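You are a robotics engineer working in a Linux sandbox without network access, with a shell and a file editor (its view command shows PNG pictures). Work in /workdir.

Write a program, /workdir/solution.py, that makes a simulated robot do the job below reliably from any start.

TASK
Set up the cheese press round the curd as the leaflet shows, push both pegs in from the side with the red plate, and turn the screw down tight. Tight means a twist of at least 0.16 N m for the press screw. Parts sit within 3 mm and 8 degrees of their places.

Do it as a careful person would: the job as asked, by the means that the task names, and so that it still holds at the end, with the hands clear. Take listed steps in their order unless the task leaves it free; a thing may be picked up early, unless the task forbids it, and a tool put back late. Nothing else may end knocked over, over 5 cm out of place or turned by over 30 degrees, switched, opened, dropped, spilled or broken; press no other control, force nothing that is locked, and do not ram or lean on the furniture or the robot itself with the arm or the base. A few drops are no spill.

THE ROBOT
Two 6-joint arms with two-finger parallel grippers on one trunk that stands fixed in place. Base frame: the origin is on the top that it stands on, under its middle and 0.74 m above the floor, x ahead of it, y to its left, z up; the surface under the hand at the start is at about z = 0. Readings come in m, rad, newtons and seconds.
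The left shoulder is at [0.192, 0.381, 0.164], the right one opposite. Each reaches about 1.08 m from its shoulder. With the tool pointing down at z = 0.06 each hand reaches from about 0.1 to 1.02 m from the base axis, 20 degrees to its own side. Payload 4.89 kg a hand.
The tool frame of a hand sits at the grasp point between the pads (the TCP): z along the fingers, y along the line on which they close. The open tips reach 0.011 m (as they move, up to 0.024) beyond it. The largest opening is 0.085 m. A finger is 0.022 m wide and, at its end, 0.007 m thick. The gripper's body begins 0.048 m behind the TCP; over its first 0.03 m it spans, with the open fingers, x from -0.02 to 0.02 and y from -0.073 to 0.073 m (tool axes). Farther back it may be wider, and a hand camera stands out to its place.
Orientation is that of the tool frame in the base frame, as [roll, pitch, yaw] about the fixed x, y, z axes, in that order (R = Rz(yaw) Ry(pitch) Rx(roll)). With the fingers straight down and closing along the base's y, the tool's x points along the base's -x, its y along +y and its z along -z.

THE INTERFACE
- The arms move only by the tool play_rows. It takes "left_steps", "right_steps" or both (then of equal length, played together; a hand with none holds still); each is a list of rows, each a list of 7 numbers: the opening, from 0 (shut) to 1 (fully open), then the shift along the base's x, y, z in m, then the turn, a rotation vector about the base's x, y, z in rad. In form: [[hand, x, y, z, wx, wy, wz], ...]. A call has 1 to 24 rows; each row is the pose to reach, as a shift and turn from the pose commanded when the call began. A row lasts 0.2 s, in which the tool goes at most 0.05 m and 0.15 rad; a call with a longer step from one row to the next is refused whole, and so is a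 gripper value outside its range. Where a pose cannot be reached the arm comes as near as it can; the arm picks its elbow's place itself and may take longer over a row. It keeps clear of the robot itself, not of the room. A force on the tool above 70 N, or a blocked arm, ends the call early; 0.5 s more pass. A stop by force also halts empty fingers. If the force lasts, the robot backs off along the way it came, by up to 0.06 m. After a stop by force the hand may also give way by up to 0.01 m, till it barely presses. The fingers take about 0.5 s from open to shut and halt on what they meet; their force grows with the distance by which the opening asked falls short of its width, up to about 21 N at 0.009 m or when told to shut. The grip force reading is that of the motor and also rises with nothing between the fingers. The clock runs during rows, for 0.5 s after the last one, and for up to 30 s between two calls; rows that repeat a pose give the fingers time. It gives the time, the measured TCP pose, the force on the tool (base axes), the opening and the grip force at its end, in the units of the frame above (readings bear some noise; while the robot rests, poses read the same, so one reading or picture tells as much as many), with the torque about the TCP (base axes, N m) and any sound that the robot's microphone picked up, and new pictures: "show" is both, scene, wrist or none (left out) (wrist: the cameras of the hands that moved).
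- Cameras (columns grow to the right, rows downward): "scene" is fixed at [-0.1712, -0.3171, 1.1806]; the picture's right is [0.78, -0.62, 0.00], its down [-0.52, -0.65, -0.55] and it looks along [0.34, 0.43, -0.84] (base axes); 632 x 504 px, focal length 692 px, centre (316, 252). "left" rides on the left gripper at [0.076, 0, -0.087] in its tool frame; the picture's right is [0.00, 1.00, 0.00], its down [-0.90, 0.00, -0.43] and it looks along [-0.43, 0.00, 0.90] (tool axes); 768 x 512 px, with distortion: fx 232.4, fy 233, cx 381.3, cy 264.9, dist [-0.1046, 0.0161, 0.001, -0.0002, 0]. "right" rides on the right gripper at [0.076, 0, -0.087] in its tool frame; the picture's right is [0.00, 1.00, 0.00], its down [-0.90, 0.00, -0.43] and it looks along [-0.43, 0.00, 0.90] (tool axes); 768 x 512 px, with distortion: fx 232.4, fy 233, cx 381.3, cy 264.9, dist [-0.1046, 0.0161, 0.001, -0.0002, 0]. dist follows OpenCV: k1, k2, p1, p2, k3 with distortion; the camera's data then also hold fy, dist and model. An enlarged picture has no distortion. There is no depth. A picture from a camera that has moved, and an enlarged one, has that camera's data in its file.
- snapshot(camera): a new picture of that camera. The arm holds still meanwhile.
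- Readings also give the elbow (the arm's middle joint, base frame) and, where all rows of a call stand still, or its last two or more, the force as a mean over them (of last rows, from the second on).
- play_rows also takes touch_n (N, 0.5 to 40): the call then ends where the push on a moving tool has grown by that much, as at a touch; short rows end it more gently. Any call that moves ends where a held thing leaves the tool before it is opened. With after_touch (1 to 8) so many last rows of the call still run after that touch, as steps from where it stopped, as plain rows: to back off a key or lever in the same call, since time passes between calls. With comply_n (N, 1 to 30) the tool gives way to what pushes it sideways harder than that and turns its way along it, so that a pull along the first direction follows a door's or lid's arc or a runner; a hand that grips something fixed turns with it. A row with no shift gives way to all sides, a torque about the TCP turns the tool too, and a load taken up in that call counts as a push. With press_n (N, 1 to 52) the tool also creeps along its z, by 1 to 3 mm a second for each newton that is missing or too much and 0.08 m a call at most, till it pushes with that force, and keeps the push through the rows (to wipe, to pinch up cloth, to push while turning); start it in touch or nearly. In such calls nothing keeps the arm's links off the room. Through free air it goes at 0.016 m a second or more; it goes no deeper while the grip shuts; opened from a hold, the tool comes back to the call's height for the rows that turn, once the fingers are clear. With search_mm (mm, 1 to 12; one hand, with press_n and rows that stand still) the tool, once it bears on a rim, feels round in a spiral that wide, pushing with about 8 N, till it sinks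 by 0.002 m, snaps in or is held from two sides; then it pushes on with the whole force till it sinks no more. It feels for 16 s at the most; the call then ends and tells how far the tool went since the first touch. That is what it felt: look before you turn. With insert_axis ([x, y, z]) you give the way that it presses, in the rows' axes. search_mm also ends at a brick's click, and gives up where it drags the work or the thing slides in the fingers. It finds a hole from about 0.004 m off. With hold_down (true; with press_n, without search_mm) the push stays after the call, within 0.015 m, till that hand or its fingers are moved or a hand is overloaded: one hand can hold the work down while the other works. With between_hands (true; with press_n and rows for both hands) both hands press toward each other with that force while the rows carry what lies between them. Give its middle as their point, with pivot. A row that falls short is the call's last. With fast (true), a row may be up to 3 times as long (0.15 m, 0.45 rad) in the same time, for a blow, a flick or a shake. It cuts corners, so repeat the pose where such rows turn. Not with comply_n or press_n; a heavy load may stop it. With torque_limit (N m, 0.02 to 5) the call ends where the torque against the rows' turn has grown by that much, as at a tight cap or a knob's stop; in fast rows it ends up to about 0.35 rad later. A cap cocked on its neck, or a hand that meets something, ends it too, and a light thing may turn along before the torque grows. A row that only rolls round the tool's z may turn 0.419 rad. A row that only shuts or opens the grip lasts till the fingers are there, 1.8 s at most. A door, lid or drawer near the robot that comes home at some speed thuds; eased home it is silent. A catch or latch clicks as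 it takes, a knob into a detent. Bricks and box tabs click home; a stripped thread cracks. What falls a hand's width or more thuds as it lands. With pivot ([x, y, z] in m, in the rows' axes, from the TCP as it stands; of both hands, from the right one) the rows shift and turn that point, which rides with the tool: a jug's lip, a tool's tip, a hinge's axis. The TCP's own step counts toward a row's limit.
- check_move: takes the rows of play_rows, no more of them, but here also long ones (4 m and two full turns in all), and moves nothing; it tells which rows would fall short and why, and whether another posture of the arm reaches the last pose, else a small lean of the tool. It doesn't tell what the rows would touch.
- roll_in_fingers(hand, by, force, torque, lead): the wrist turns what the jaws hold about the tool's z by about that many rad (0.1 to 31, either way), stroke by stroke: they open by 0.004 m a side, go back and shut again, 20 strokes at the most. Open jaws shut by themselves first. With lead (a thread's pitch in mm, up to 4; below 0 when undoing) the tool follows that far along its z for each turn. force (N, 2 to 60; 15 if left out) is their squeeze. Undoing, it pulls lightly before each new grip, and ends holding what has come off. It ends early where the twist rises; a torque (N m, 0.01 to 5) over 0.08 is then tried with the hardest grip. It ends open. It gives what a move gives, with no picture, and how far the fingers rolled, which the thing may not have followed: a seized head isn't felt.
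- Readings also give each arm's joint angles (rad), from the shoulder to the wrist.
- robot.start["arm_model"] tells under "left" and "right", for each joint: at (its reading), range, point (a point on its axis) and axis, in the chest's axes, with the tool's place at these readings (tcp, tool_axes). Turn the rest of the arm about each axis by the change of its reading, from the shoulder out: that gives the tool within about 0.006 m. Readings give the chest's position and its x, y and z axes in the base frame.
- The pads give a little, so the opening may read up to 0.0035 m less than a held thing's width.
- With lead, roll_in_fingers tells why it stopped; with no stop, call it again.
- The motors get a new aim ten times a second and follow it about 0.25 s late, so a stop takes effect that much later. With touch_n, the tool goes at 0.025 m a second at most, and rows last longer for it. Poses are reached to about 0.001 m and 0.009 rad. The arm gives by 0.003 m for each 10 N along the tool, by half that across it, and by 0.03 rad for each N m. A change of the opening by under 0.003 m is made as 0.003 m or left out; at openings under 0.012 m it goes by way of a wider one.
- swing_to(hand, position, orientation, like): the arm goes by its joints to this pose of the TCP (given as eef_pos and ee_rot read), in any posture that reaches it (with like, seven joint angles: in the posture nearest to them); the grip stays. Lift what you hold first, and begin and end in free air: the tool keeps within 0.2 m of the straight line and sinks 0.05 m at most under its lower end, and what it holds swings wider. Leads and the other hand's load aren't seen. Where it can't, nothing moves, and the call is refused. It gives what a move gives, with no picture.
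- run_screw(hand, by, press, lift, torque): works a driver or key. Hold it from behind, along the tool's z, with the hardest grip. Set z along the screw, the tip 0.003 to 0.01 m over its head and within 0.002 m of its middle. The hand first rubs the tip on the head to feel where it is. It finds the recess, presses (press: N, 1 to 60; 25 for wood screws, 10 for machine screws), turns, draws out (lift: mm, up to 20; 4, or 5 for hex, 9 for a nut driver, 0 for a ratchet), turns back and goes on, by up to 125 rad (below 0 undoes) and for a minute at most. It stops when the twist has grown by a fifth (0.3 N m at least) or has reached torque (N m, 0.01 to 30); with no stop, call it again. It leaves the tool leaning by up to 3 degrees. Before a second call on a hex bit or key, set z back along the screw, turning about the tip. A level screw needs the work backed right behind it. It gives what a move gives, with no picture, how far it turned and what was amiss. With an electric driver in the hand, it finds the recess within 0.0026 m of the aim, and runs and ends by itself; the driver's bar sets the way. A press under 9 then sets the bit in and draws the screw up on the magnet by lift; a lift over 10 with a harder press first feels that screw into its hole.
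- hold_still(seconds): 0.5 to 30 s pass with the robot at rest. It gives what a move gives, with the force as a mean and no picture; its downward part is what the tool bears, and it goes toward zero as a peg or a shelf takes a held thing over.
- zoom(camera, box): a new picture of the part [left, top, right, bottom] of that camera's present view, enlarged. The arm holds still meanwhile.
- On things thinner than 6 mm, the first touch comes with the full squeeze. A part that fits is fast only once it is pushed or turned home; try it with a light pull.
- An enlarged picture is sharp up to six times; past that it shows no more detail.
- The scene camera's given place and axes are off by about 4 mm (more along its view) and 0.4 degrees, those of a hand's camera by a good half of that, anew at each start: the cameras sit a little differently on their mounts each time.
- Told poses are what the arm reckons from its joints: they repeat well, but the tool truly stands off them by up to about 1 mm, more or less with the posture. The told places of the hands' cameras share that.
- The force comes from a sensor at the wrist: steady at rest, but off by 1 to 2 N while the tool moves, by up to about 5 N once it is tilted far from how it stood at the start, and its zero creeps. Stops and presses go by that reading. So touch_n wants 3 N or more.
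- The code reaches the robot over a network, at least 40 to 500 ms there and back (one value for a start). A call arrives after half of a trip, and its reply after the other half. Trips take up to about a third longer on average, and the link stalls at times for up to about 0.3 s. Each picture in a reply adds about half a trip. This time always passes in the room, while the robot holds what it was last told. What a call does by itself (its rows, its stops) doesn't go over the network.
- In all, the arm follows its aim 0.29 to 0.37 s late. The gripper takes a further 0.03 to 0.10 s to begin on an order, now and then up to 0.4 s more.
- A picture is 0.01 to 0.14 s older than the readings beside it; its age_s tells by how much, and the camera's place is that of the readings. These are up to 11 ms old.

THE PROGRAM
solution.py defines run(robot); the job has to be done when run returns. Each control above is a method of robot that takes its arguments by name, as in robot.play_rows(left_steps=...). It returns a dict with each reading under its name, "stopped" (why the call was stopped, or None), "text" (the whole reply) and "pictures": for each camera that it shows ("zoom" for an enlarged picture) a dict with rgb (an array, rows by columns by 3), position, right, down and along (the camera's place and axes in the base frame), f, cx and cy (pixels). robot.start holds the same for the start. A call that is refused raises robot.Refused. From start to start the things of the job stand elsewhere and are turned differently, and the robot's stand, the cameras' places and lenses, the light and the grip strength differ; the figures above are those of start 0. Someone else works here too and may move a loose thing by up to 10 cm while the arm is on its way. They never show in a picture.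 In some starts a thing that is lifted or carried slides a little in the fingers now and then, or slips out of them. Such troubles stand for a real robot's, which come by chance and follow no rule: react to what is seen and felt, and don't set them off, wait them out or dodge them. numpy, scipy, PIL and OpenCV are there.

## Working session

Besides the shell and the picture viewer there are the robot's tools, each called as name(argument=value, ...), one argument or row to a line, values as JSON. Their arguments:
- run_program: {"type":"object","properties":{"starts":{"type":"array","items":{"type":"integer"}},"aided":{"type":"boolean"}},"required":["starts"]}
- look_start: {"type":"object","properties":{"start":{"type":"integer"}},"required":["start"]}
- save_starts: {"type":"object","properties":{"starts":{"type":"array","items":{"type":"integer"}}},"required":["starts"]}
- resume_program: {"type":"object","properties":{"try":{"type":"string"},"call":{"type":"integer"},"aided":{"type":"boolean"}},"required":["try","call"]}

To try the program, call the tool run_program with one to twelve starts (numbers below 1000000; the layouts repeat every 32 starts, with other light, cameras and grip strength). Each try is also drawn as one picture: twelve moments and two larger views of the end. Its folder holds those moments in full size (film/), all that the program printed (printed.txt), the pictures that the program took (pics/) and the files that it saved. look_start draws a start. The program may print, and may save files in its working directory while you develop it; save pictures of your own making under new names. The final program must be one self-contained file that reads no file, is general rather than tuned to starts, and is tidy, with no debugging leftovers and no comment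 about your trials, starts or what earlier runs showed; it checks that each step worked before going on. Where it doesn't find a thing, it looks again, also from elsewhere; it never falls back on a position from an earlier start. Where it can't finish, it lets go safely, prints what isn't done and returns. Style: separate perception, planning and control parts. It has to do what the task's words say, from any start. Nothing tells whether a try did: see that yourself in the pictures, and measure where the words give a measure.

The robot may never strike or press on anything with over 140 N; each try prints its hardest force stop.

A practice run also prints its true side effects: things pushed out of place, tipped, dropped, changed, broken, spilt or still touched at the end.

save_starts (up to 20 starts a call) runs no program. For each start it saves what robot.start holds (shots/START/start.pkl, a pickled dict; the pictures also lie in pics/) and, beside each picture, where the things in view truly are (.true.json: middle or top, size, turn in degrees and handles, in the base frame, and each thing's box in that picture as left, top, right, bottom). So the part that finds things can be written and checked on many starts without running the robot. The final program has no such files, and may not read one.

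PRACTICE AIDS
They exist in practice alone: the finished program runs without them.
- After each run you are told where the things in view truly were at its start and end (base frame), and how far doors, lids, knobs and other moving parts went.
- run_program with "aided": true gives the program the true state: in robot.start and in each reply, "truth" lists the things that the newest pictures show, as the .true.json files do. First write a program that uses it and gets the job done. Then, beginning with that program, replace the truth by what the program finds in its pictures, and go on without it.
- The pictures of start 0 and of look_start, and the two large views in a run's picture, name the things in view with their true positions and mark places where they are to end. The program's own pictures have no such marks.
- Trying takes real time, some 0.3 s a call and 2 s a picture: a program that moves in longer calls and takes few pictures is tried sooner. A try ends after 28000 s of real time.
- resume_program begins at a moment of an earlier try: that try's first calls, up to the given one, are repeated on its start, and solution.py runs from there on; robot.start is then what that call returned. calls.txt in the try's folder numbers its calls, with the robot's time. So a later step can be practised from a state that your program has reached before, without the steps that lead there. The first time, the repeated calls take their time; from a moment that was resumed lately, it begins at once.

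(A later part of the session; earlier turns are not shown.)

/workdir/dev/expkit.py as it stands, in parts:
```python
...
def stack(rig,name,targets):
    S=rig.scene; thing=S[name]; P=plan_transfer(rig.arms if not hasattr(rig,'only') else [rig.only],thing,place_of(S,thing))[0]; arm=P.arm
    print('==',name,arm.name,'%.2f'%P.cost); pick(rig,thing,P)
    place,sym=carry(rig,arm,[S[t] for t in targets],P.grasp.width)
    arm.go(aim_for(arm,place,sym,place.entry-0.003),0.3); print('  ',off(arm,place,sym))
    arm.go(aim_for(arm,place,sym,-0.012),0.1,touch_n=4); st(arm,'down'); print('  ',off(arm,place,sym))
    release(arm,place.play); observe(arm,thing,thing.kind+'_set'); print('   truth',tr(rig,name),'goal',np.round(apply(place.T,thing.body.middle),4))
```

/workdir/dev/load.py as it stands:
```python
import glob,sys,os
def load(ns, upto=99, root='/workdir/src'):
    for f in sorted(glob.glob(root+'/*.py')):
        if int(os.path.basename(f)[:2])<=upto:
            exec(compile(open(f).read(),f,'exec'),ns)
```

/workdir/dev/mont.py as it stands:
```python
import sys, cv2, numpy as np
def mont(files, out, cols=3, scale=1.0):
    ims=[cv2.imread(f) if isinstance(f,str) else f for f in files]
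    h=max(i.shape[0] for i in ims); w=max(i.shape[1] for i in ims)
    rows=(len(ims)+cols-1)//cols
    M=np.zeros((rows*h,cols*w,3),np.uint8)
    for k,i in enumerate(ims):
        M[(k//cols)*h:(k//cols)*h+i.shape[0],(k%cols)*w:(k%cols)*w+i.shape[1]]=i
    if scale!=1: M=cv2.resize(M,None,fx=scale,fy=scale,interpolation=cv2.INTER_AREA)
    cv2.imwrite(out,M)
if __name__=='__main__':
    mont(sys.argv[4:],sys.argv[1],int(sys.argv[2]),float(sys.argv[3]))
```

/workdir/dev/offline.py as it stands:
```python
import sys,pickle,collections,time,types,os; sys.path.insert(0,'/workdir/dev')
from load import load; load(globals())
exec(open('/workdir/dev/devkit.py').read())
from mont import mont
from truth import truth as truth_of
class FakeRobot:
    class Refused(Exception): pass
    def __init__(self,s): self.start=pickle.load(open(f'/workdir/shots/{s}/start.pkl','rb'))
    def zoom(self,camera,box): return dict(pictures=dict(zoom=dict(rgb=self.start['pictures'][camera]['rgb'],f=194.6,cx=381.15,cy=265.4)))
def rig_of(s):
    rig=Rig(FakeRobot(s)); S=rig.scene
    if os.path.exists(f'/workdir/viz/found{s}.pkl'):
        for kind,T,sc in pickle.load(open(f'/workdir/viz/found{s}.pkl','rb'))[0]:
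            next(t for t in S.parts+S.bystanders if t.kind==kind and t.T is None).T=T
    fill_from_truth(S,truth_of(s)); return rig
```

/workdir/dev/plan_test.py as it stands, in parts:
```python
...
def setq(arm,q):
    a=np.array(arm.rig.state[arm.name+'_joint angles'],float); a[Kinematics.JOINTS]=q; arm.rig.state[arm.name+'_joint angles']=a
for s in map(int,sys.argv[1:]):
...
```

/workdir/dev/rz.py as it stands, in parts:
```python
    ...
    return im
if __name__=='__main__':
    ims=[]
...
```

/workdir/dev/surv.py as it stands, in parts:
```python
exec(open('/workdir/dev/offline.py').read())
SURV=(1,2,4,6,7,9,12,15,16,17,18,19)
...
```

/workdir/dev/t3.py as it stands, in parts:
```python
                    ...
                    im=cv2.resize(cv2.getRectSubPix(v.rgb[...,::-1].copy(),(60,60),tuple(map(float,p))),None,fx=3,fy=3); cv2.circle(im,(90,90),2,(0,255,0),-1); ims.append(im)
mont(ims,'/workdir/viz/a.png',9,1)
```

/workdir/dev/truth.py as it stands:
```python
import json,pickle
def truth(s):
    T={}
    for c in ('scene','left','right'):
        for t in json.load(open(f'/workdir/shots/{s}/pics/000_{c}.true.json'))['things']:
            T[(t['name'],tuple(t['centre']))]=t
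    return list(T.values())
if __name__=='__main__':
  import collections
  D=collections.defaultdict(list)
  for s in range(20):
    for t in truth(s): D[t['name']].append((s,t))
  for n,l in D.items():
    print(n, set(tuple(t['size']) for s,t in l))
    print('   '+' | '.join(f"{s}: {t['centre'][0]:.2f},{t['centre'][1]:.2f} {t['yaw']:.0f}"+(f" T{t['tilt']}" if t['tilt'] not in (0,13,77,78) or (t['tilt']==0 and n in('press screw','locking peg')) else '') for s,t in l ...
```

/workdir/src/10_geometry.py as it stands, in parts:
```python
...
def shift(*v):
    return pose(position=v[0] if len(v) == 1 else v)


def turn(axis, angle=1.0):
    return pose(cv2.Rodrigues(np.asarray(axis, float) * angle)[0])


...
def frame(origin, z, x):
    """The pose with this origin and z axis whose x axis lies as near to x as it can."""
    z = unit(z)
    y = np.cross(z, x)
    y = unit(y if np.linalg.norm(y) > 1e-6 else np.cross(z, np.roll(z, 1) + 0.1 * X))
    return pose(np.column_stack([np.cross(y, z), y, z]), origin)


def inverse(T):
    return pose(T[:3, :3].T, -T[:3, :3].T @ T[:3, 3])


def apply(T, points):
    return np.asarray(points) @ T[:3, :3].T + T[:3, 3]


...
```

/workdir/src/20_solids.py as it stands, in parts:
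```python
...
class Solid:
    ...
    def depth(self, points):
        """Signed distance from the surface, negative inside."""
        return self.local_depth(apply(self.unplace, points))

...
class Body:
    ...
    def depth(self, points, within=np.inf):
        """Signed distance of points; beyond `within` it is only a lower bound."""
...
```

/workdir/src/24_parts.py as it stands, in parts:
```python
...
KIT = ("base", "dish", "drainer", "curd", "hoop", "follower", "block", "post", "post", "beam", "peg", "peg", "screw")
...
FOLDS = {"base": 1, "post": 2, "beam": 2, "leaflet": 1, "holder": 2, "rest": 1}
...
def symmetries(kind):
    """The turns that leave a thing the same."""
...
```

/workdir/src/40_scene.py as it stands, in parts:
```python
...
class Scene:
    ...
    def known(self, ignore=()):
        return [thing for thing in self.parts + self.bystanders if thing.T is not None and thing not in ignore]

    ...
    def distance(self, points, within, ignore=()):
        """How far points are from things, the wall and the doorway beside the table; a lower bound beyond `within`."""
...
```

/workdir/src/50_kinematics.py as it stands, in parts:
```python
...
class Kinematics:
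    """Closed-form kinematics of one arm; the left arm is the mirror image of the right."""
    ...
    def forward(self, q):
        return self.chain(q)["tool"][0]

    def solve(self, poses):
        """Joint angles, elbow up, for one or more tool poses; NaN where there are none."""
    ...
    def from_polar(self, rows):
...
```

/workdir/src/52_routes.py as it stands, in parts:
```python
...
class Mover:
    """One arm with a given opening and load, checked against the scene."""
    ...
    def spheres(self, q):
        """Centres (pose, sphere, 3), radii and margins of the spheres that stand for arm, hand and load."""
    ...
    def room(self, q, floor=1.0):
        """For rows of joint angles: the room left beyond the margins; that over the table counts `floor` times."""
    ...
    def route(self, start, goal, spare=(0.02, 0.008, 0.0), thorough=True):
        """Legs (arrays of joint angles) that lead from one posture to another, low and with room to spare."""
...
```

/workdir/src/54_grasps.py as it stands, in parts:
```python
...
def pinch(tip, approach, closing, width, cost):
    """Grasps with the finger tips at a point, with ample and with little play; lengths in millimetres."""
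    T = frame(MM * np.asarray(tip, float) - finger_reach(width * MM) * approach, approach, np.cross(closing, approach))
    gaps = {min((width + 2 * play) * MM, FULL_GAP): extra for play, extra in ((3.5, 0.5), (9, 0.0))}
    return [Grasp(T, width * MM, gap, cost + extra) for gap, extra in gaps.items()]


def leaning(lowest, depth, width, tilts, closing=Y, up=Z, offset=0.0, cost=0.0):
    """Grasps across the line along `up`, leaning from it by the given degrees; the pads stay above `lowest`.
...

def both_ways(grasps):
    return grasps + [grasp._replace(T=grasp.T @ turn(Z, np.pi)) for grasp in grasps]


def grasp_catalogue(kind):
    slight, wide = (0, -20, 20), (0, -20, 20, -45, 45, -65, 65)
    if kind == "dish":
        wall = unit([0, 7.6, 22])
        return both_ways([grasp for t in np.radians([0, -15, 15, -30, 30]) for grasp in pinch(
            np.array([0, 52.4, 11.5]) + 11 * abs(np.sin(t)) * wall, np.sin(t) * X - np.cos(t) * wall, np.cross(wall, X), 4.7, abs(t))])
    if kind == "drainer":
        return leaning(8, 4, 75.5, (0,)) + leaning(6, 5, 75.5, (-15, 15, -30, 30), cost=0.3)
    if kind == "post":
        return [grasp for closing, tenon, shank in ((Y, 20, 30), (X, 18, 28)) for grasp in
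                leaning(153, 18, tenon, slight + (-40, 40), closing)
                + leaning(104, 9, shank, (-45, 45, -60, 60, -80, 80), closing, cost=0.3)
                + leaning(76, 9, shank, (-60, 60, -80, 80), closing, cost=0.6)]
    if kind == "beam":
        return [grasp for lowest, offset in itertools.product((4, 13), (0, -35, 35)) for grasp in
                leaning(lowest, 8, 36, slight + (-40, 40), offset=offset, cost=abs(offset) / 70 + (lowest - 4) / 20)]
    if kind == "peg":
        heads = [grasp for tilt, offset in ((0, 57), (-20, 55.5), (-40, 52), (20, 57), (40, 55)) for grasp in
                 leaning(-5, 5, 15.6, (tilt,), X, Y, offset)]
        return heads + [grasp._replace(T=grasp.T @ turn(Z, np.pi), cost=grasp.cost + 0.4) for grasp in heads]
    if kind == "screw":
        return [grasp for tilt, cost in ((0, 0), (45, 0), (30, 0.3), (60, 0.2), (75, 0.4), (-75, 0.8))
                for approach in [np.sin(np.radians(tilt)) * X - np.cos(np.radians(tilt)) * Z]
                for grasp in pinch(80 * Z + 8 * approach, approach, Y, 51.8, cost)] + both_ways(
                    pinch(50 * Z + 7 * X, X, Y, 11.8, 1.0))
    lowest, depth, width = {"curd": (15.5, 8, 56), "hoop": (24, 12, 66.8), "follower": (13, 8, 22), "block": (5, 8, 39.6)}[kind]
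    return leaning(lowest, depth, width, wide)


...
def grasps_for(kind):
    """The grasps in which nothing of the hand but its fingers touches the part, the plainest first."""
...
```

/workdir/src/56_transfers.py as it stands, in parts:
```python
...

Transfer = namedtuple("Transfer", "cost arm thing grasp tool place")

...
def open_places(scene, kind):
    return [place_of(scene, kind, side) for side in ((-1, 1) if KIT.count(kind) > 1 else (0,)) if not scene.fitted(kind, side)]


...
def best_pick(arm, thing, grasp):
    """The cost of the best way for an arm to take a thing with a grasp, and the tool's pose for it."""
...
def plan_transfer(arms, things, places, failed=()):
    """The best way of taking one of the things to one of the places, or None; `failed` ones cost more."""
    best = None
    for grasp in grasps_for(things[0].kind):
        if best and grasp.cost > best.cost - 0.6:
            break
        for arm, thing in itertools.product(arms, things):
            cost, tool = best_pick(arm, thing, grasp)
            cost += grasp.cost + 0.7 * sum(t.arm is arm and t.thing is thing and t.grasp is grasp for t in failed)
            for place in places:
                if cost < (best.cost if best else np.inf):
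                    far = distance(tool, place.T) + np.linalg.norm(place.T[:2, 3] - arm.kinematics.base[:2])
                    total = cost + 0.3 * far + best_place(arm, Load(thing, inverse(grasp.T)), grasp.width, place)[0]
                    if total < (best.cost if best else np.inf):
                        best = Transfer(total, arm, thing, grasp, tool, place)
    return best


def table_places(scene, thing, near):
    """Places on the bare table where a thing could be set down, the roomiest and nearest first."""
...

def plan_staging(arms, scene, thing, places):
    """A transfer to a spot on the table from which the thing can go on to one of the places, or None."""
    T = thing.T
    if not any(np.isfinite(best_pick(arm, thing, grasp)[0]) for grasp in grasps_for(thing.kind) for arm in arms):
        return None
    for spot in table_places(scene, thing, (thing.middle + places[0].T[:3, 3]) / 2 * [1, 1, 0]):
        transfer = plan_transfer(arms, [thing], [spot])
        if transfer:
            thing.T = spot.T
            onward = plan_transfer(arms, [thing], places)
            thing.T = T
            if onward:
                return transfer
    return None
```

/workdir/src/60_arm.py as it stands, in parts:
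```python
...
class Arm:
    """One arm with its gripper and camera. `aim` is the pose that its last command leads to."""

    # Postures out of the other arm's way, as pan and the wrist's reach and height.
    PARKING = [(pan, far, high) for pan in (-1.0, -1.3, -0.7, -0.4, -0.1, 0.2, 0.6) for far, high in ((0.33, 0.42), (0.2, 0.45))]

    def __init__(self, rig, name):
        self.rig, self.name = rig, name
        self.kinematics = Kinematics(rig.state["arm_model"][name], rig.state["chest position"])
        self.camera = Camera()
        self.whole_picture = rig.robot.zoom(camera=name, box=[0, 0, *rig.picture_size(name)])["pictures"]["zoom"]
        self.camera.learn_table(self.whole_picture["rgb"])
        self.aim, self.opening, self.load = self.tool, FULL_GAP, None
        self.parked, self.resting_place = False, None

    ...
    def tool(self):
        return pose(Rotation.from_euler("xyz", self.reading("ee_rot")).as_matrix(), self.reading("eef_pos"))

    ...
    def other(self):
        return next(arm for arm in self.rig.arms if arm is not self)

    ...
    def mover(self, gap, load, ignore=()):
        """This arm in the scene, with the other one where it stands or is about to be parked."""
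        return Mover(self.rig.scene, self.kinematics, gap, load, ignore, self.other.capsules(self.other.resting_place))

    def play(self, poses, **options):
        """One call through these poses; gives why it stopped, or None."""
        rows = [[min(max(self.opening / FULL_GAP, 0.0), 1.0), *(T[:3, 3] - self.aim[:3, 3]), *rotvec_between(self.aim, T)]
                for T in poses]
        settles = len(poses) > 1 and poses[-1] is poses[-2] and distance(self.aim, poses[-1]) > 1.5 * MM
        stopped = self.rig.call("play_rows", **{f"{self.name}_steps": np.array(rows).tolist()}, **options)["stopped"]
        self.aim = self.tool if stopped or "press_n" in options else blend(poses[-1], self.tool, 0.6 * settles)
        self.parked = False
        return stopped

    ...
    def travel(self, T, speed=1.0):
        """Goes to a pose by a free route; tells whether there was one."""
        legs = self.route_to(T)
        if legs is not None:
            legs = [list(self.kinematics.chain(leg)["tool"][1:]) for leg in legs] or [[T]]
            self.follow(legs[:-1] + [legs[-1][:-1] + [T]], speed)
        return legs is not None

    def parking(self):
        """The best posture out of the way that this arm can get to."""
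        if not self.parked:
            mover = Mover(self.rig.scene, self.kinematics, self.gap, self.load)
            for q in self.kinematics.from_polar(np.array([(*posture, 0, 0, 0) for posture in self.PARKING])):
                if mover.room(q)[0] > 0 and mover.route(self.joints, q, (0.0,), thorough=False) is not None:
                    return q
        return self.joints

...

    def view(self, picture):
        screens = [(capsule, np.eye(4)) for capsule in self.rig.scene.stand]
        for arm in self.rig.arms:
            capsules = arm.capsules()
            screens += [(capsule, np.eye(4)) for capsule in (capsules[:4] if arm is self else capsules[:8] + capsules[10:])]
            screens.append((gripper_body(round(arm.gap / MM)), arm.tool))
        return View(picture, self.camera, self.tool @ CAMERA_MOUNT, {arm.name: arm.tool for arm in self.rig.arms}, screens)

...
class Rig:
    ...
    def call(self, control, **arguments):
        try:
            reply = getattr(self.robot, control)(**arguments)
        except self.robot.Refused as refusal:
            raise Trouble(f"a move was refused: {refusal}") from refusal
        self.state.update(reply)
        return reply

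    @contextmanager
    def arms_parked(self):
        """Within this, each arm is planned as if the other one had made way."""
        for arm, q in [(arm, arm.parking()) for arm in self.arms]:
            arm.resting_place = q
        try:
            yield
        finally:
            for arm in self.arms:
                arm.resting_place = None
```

```bash
cd /workdir && python - <<'EOF'
s=open('src/54_grasps.py').read()
s=s.replace('return leaning(8, 4, 75.5, (0,)) + leaning(6, 5, 75.5, (-15, 15, -30, 30), cost=0.3)','return leaning(10, 4, 75.5, (0,)) + leaning(7, 5, 75.5, (-15, 15, -30, 30), cost=0.6)')
s=s.replace('''        return heads + [grasp._replace(T=grasp.T @ turn(Z, np.pi), cost=grasp.cost + 0.4) for grasp in heads]''','''        return [g._replace(T=g.T @ turn(Z, np.pi)) for g in heads] + [g._replace(cost=g.cost + 0.8) for g in heads]''')
open('src/54_grasps.py','w').write(s)
EOF
cat > dev/why.py <<'EOF'
exec(open('/workdir/dev/offline.py').read())
def setq(arm,q):
    a=np.array(arm.rig.state[arm.name+'_joint angles'],float); a[Kinematics.JOINTS]=q; arm.rig.state[arm.name+'_joint angles']=a
def draw_top(S,c,r=0.17,px=420):
    im=np.full((px,px,3),255,np.uint8); P=lambda p:((np.asarray(p)[...,:2]-c[:2])/r*px/2+px/2)[...,::-1].astype(np.int32)
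    if S.clutter is not None:
        g=np.stack(np.meshgrid(np.linspace(-r,r,px)+c[0],np.linspace(-r,r,px)+c[1],[0.004],indexing='ij'),-1).reshape(-1,3)
        im[(ndimage.map_coordinates(S.clutter,((g-S.LOW)/S.CELL).T,order=1,mode='nearest')<0).reshape(px,px)]=(200,230,200)
    for t in S.known():
        for so in t.body.solids: cv2.polylines(im,[cv2.convexHull(P(apply(t.T,so.hull)))],True,(0,0,0),1)
        cv2.putText(im,t.kind,tuple(map(int,P(t.middle))),0,0.4,(255,0,0))
    for b in ((0.06,0.42),(0.06,-0.42)): cv2.circle(im,tuple(map(int,P(b))),int(0.078/r*px/2),(0,0,255))
    return im
def blame(m,T):
    q=m.kinematics.solve(T[None])
    if np.isnan(q).any(): return -1,'ik'
    c,r,mg=m.spheres(q); room=m.room(q,8)[0]; need=r+mg; best=(9,'')
    for t in m.scene.known(m.ignore):
        d=t.body.depth(apply(inverse(t.T),c[0]))-need; i=np.argmin(d); best=min(best,(d[i],f'{t.kind}#{i-45}r{r[i]*1000:.0f}'))
    d=8*(c[0,:,2]-need); i=np.argmin(d); best=min(best,(d[i],f'floor#{i-45}'))
    return room,(best[1] if abs(best[0]-room)<1e-3 else 'robot/clutter')
if __name__=='__main__':
  ims=[]
  for spec in sys.argv[1:]:
    s,want=spec.split(','); rig=rig_of(int(s)); S=rig.scene
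    for arm in rig.arms: setq(arm,arm.parking())
    for kind in KIT[1:]:
        things=[t for t in S.parts if t.kind==kind and not t.fitted and t.T is not None]; places=open_places(S,kind)
        if kind==want:
            for th in things:
                if plan_transfer(rig.arms,[th],places): continue
                res=[]
                for arm in rig.arms:
                    for g in grasps_for(kind):
                        T=th.T
                        if kind not in FOLDS and abs(T[2,2])<0.9: T=frame(T[:3,3],T[:3,2],Z)
                        tools=T@symmetries(kind)@g.T; tools=tools[(tools[:,2,2]<-0.35)&(np.abs(tools[:,2,1])<0.4)]
                        for tl in tools:
                            m=arm.mover(g.gap,None,[th]); w=min([blame(m,tl@shift(0,0,-b)) for b in (0,0.03,0.075)]+[blame(arm.mover(g.width,None,[th]),tl)])
                            res.append((round(w[0]*1000,1),w[1],arm.name,round(g.cost,2)))
                print(s,kind,np.round(th.middle,3),*sorted(res,reverse=True)[:5]); ims.append(draw_top(S,th.middle))
            break
        th=things[0]; th.T=places[0].T; th.fitted=True; th.side=places[0].side
  mont(ims,'/workdir/viz/a.png',4,1)
EOF
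python dev/why.py 2,screw 9,screw 5,peg 18,peg 13,beam 16,follower 8,screw 10,peg | sed 's/np.float64//g'
```

```text
2 screw [ 0.411 -0.339  0.015] ((-8.1), 'holder#57r4', 'right', 0.5) ((-8.5), 'holder#15r0', 'right', 0.0) ((-8.6), 'holder#57r4', 'right', 0.8) ((-9.3), 'holder#45r4', 'right', 0.7) ((-9.3), 'holder#45r4', 'right', 0.2)
9 screw [ 0.392 -0.172  0.015] ((-6.0), 'holder#15r0', 'right', 0.8) ((-6.0), 'holder#15r0', 'left', 0.8) ((-6.1), 'holder#33r4', 'right', 0.5) ((-6.4), 'holder#21r4', 'right', 0.2) ((-6.4), 'holder#21r4', 'left', 0.2)
5 peg [ 0.131 -0.315  0.006] ((-4.5), 'robot/clutter', 'left', (1.2)) ((-4.5), 'robot/clutter', 'left', (0.7)) ((-12.3), 'floor#7', 'right', (1.2)) ((-12.3), 'floor#15', 'right', (2.0)) ((-18.2), 'floor#11', 'right', (2.0))
18 peg [ 0.154 -0.332  0.005] ((-14.2), 'robot/clutter', 'right', (1.2)) ((-14.2), 'robot/clutter', 'right', (0.7)) ((-25.3), 'floor#7', 'right', (2.0)) ((-25.3), 'floor#3', 'right', (1.2)) ((-25.3), 'floor#15', 'right', (1.2))
13 beam [0.251 0.068 0.014] ((-0.3), 'base#87r3', 'right', (1.8)) ((-0.3), 'base#87r3', 'left', (2.15)) ((-0.3), 'base#87r3', 'left', (1.8)) ((-0.3), 'base#86r3', 'right', (2.15)) ((-0.3), 'base#86r3', 'right', (1.8))
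16 follower [ 0.191 -0.157  0.015] ((6.6), 'post#9r0', 'right', (0.5)) ((6.6), 'post#9r0', 'right', (0.0)) ((6.6), 'post#9r0', 'left', (0.5)) ((6.6), 'post#9r0', 'left', (0.0)) ((6.6), 'post#1r0', 'right', (0.5))
8 screw [ 0.582 -0.382  0.016] ((48.1), 'leaflet#218r22', 'right', 1.5) ((48.1), 'leaflet#218r22', 'right', 1.0) ((24.3), 'floor#7', 'right', 1.5) ((24.3), 'floor#3', 'right', 1.5) ((24.3), 'floor#11', 'right', 1.5)
10 peg [ 0.201 -0.293  0.006] ((17.9), 'floor#13', 'right', (1.2)) ((17.9), 'floor#13', 'right', (0.7)) ((-7.4), 'robot/clutter', 'right', (0.85)) ((-7.4), 'robot/clutter', 'right', (0.35)) ((-18.2), 'floor#7', 'right', (2.0))
```

View /workdir/viz/a.png

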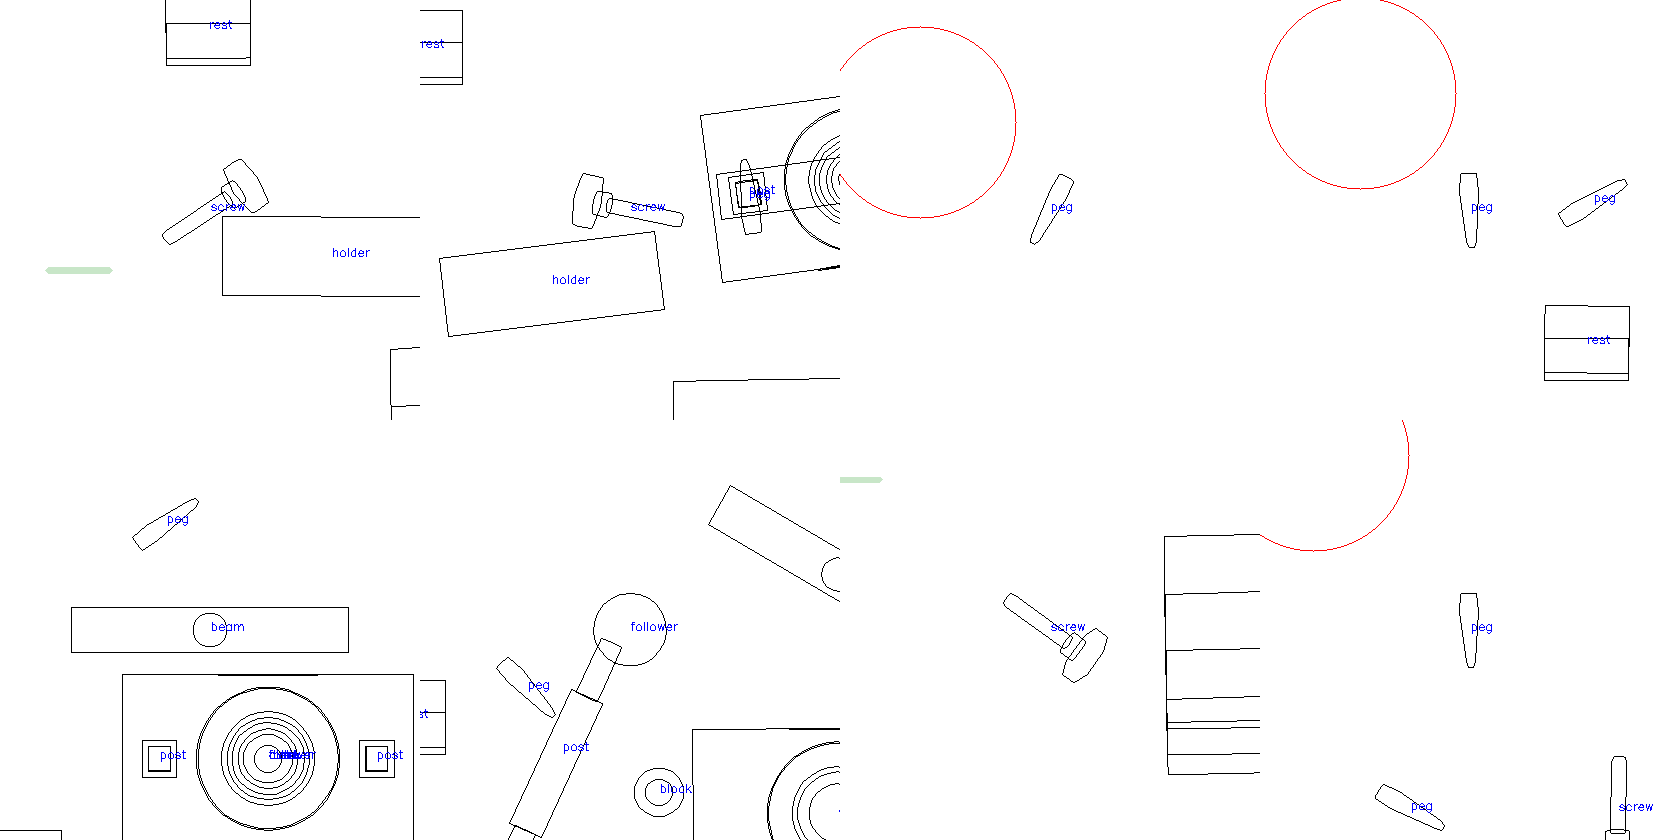

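```bash
cd /workdir && python - <<'EOF'
s=open('src/54_grasps.py').read()
s=s.replace('''with ample and with little play; lengths in millimetres."""''','''with more or less play; lengths in millimetres."""''')
s=s.replace('((3.5, 0.5), (9, 0.0))','((2, 1.5), (3.5, 0.5), (9, 0.0))')
s=s.replace('''                leaning(lowest, 8, 36, slight + (-40, 40), offset=offset, cost=abs(offset) / 70 + (lowest - 4) / 20)]
''','''                leaning(lowest, 8, 36, slight + (-40, 40), offset=offset, cost=abs(offset) / 70 + (lowest - 4) / 20)
                ] + leaning(24.3, 0, 28, (0,), cost=3.0)
''')
s=s.replace('''both_ways(
                    pinch(50 * Z + 7 * X, X, Y, 11.8, 1.0))
''','''both_ways(
                    pinch([7, 0, 50], X, Y, 11.8, 1.0) + pinch([5, 0, 33], X, Y, 11.8, 1.4)
                    + pinch([-12, 0, 80], X, Z, 15, 1.2))
''')
open('src/54_grasps.py','w').write(s)

s=open('src/56_transfers.py').read()
s=s.replace('"cost arm thing grasp tool place")','"cost arm thing grasp tool place parking")')
s=s.replace('Transfer(total, arm, thing, grasp, tool, place)','Transfer(total, arm, thing, grasp, tool, place, arm.other.planned_parking)')
s=s[:s.index('def plan_staging')]+'''@contextmanager
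def imagined(thing, T):
    """Within this, a thing is taken to be somewhere else, or nowhere."""
    true, thing.T = thing.T, T
    try:
        yield
    finally:
        thing.T = true


def can_pick(arms, thing):
    return any(np.isfinite(best_pick(arm, thing, grasp)[0]) for grasp in grasps_for(thing.kind) for arm in arms)


def plan_staging(arms, scene, thing, helps, failed):
    """A transfer of a thing to a spot on the table such that `helps()` is then true, or None."""
    if can_pick(arms, thing):
        for spot in table_places(scene, thing, (thing.middle + scene.base.middle) / 2 * [1, 1, 0]):
            transfer = plan_transfer(arms, [thing], [spot], failed)
            if transfer:
                with imagined(thing, spot.T):
                    if helps():
                        return transfer
    return None


def plan_step(rig, kind, failed):
    """The next transfer towards fitting a part of this kind: into the press, to a handier spot, or of what is in its way."""
    scene, arms = rig.scene, rig.arms
    loose = [part for part in scene.parts[1:] if part.T is not None and not part.fitted]
    things, places = [part for part in loose if part.kind == kind], open_places(scene, kind)

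    def direct():
        return plan_transfer(arms, things, places, failed)

    def staged():
        return next(filter(None, (plan_staging(arms, scene, thing, direct, failed) for thing in things)), None)

    def cleared():
        def free():
            return any(can_pick(arms, thing) for thing in things)

        for blocker in sorted((part for part in loose if part not in things), key=lambda part: distance(part.T, things[0].T)):
            with imagined(blocker, None):
                blocks = free()
            transfer = blocks and plan_staging(arms, scene, blocker, free, failed)
            if transfer:
                return transfer
        return None

    options = []
    for extra, plan in ((0.0, direct), (3.5, staged), (7.0, cleared)):
        for further, pans in ((0.0, Arm.PARKING), (2.5, Arm.PARKING_FAR_OUT)):
            if things and all(cost > extra + further + 1 for cost, _ in options):
                with rig.arms_parked(pans):
                    transfer = plan()
                options += [(transfer.cost + extra + further, transfer)] if transfer else []
    return min(options, key=lambda option: option[0])[1] if options else None
'''
open('src/56_transfers.py','w').write(s)

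s=open('src/60_arm.py').read()
s=s.replace('''    # Postures out of the other arm's way, as pan and the wrist's reach and height.
    PARKING = [(pan, far, high) for pan in (-1.0, -1.3, -0.7, -0.4, -0.1, 0.2, 0.6) for far, high in ((0.33, 0.42), (0.2, 0.45))]
''','''    # Angles of the first joint that take the arm out of the other one's way, the best first.
    PARKING = (-1.0, -1.3, -0.7, -0.4, -0.1, 0.2, 0.6)
    PARKING_FAR_OUT = (-1.9, -1.6, -1.3, 0.3, 0.6)
''')
s=s.replace('self.parked, self.resting_place = False, None','self.planned_parking = None').replace('self.other.resting_place','self.other.planned_parking')
s=s.replace('''        self.parked = False
        return stopped''','''        return stopped''')
old=s[s.index('    def parking(self)'):s.index('    def view(self')]
s=s.replace(old,'''    def parking(self, pans=PARKING):
        """The best posture out of the way that this arm can get to."""
        mover = Mover(self.rig.scene, self.kinematics, self.gap, self.load)
        for pan, (far, high) in itertools.product(pans, ((0.33, 0.42), (0.2, 0.45))):
            q = self.kinematics.from_polar(np.array([[pan, far, high, 0, 0, 0]]))[0]
            if mover.room(q)[0] > 0 and mover.route(self.joints, q, (0.0,), thorough=False) is not None:
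                return q
        return self.joints

    def park(self, q=None):
        """Makes way for the other arm; tells whether it could."""
        q = self.parking() if q is None else q
        return np.abs(q - self.joints).max() < 0.03 or self.travel(self.kinematics.forward(q))

''')
s=s.replace('def arms_parked(self):','def arms_parked(self, pans):').replace('[(arm, arm.parking()) for arm in self.arms]','[(arm, arm.parking(pans)) for arm in self.arms]').replace('arm.resting_place','arm.planned_parking')
open('src/60_arm.py','w').write(s)
EOF
cat > dev/plan_test.py <<'EOF'
exec(open('/workdir/dev/offline.py').read())
def setq(arm,q):
    a=np.array(arm.rig.state[arm.name+'_joint angles'],float); a[Kinematics.JOINTS]=q; arm.rig.state[arm.name+'_joint angles']=a
for s in map(int,sys.argv[1:]):
    rig=rig_of(s); S=rig.scene; out=[]; t0=time.time()
    for arm in rig.arms: setq(arm,arm.parking())
    for kind in KIT[1:]:
      for k in range(4):
        t1=time.time(); P=plan_step(rig,kind,[]); dt=time.time()-t1
        if P is None:
            th=[t for t in S.parts if t.kind==kind and not t.fitted][0]; out.append(f'[{kind} {"FAIL" if th.T is not None else "unseen"} {dt:.0f}s]'); pl=open_places(S,kind)[0]
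        else:
            th,pl=P.thing,P.place
            if P.cost>2.2 or pl.side is None or P.parking[0]<-1.4: out.append(f'{th.kind}{"(stage)" if pl.side is None else ""}:{P.arm.name[0]}{P.cost:.1f}/g{P.grasp.cost:.1f}/t{np.degrees(np.arccos(-P.tool[2,2])):.0f}/p{P.parking[0]:.1f}/{dt:.0f}s')
        th.T=pl.T
        if pl.side is not None: th.fitted=True; th.side=pl.side; break
    print(s,'%.0fs'%(time.time()-t0),*out,flush=True)
EOF
export OMP_NUM_THREADS=1; (python dev/plan_test.py 0 1 2 3 4 5 6 7 8 9 > /tmp/a.txt 2>&1 &  python dev/plan_test.py 10 11 12 13 14 15 16 17 18 19 > /tmp/b.txt 2>&1; wait); cat /tmp/a.txt /tmp/b.txt
```

```text
0 8s
1 13s drainer:l2.6/g0.9/t15/p-1.0/2s screw:r3.0/g1.2/t14/p-1.0/1s
2 14s peg:r2.6/g0.8/t14/p-1.0/1s screw:r4.6/g1.2/t33/p-1.0/3s
3 7s
4 11s drainer:l2.6/g0.9/t15/p-1.0/2s post:r2.5/g1.1/t45/p-1.0/0s
5 12s drainer:l3.1/g1.1/t30/p-1.0/1s peg:l2.8/g0.7/t35/p-1.9/1s
6 18s drainer:l2.6/g0.9/t15/p-0.1/2s
7 12s drainer:l2.6/g0.9/t15/p-1.0/2s
8 13s screw:r3.0/g1.2/t13/p-1.0/1s
9 13s drainer:l2.6/g0.9/t15/p-1.0/2s screw:r3.5/g1.2/t33/p-1.0/1s
10 13s drainer:l2.7/g0.9/t15/p-1.0/1s peg:l1.8/g0.0/t5/p-1.9/1s
11 11s drainer:l3.1/g1.1/t30/p-1.0/1s [peg unseen 0s]
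12 14s drainer:l2.6/g0.9/t15/p-1.0/2s post:r2.9/g1.3/t30/p-1.0/1s
13 11s drainer:l2.5/g0.9/t15/p-1.0/2s beam:l3.0/g1.5/t0/p-1.0/1s
14 7s
15 13s beam:r2.5/g1.0/t0/p-1.0/1s peg:r2.9/g1.1/t27/p-1.0/0s
16 24s drainer:l2.6/g0.9/t15/p-1.0/2s post(stage):l2.4/g1.6/t29/p-1.0/12s peg:r2.8/g0.3/t26/p-1.0/0s screw:r2.9/g1.2/t13/p-1.0/1s
17 11s
18 11s drainer:l2.6/g0.9/t15/p-1.0/1s [peg FAIL 1s]
19 8s drainer:l2.6/g0.9/t15/p-1.0/1s
```

```bash
cd /workdir && ls -la src dev && wc -l src/*.py
```

```text
dev:
total 11568
drwxr-xr-x 3 agent agent     4096 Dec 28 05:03 .
drwxr-xr-x 9 agent agent     4096 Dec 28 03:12 ..
drwxr-xr-x 2 agent agent     4096 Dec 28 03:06 __pycache__
-rw-r--r-- 1 agent agent      266 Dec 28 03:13 build.py
-rw-r--r-- 1 agent agent      278 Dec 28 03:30 cam18.pkl
-rw-r--r-- 1 agent agent      457 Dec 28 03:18 cams2.pkl
-rw-r--r-- 1 agent agent 11695077 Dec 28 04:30 cols.pkl
-rw-r--r-- 1 agent agent     1848 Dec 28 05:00 devkit.py
-rw-r--r-- 1 agent agent     2687 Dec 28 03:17 dims.py
-rw-r--r-- 1 agent agent     1026 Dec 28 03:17 draw.py
-rw-r--r-- 1 agent agent     2423 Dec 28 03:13 exp1.py
-rw-r--r-- 1 agent agent     3004 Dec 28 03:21 exp2.py
-rw-r--r-- 1 agent agent     2108 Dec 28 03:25 exp3.py
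-rw-r--r-- 1 agent agent     1338 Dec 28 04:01 exp4.py
-rw-r--r-- 1 agent agent     1711 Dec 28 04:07 exp5.py
-rw-r--r-- 1 agent agent     1037 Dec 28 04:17 exp6.py
-rw-r--r-- 1 agent agent      919 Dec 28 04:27 exp7.py
-rw-r--r-- 1 agent agent     1490 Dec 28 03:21 exphead.py
-rw-r--r-- 1 agent agent     6970 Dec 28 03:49 expkit.py
-rw-r--r-- 1 agent agent      943 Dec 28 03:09 kin_test.py
-rw-r--r-- 1 agent agent      210 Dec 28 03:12 load.py
-rw-r--r-- 1 agent agent      639 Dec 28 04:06 m15.py
-rw-r--r-- 1 agent agent     1055 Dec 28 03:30 m7.py
-rw-r--r-- 1 agent agent     3356 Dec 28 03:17 measure.py
-rw-r--r-- 1 agent agent      596 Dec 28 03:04 mont.py
-rw-r--r-- 1 agent agent      826 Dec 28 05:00 offline.py
-rw-r--r-- 1 agent agent     1086 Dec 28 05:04 plan_test.py
-rw-r--r-- 1 agent agent     2222 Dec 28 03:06 qlib.py
-rw-r--r-- 1 agent agent     2368 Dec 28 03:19 rz.py
-rw-r--r-- 1 agent agent      650 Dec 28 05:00 surv.py
-rw-r--r-- 1 agent agent     1812 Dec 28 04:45 t.py
-rw-r--r-- 1 agent agent      616 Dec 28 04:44 t2.py
-rw-r--r-- 1 agent agent      810 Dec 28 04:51 t3.py
-rw-r--r-- 1 agent agent     1239 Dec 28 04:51 t4.py
-rw-r--r-- 1 agent agent      695 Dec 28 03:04 truth.py
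-rw-r--r-- 1 agent agent     2744 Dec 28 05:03 why.py

src:
total 124
drwxr-xr-x 2 agent agent  4096 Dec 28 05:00 .
drwxr-xr-x 9 agent agent  4096 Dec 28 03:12 ..
-rw-r--r-- 1 agent agent   377 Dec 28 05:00 00_head.py
-rw-r--r-- 1 agent agent  2264 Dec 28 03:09 10_geometry.py
-rw-r--r-- 1 agent agent 14202 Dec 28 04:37 20_solids.py
-rw-r--r-- 1 agent agent  4941 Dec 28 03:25 22_robot_shapes.py
-rw-r--r-- 1 agent agent  5208 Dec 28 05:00 24_parts.py
-rw-r--r-- 1 agent agent 12145 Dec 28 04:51 30_camera.py
-rw-r--r-- 1 agent agent 11835 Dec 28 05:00 34_finder.py
-rw-r--r-- 1 agent agent  4153 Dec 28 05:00 40_scene.py
-rw-r--r-- 1 agent agent  5081 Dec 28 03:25 50_kinematics.py
-rw-r--r-- 1 agent agent  6089 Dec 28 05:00 52_routes.py
-rw-r--r-- 1 agent agent  4076 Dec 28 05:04 54_grasps.py
-rw-r--r-- 1 agent agent  9505 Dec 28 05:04 56_transfers.py
-rw-r--r-- 1 agent agent  8941 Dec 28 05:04 60_arm.py
   12 src/00_head.py
   81 src/10_geometry.py
  291 src/20_solids.py
  100 src/22_robot_shapes.py
   97 src/24_parts.py
  231 src/30_camera.py
  213 src/34_finder.py
   90 src/40_scene.py
   85 src/50_kinematics.py
  115 src/52_routes.py
   71 src/54_grasps.py
  190 src/56_transfers.py
  189 src/60_arm.py
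 1765 total
```

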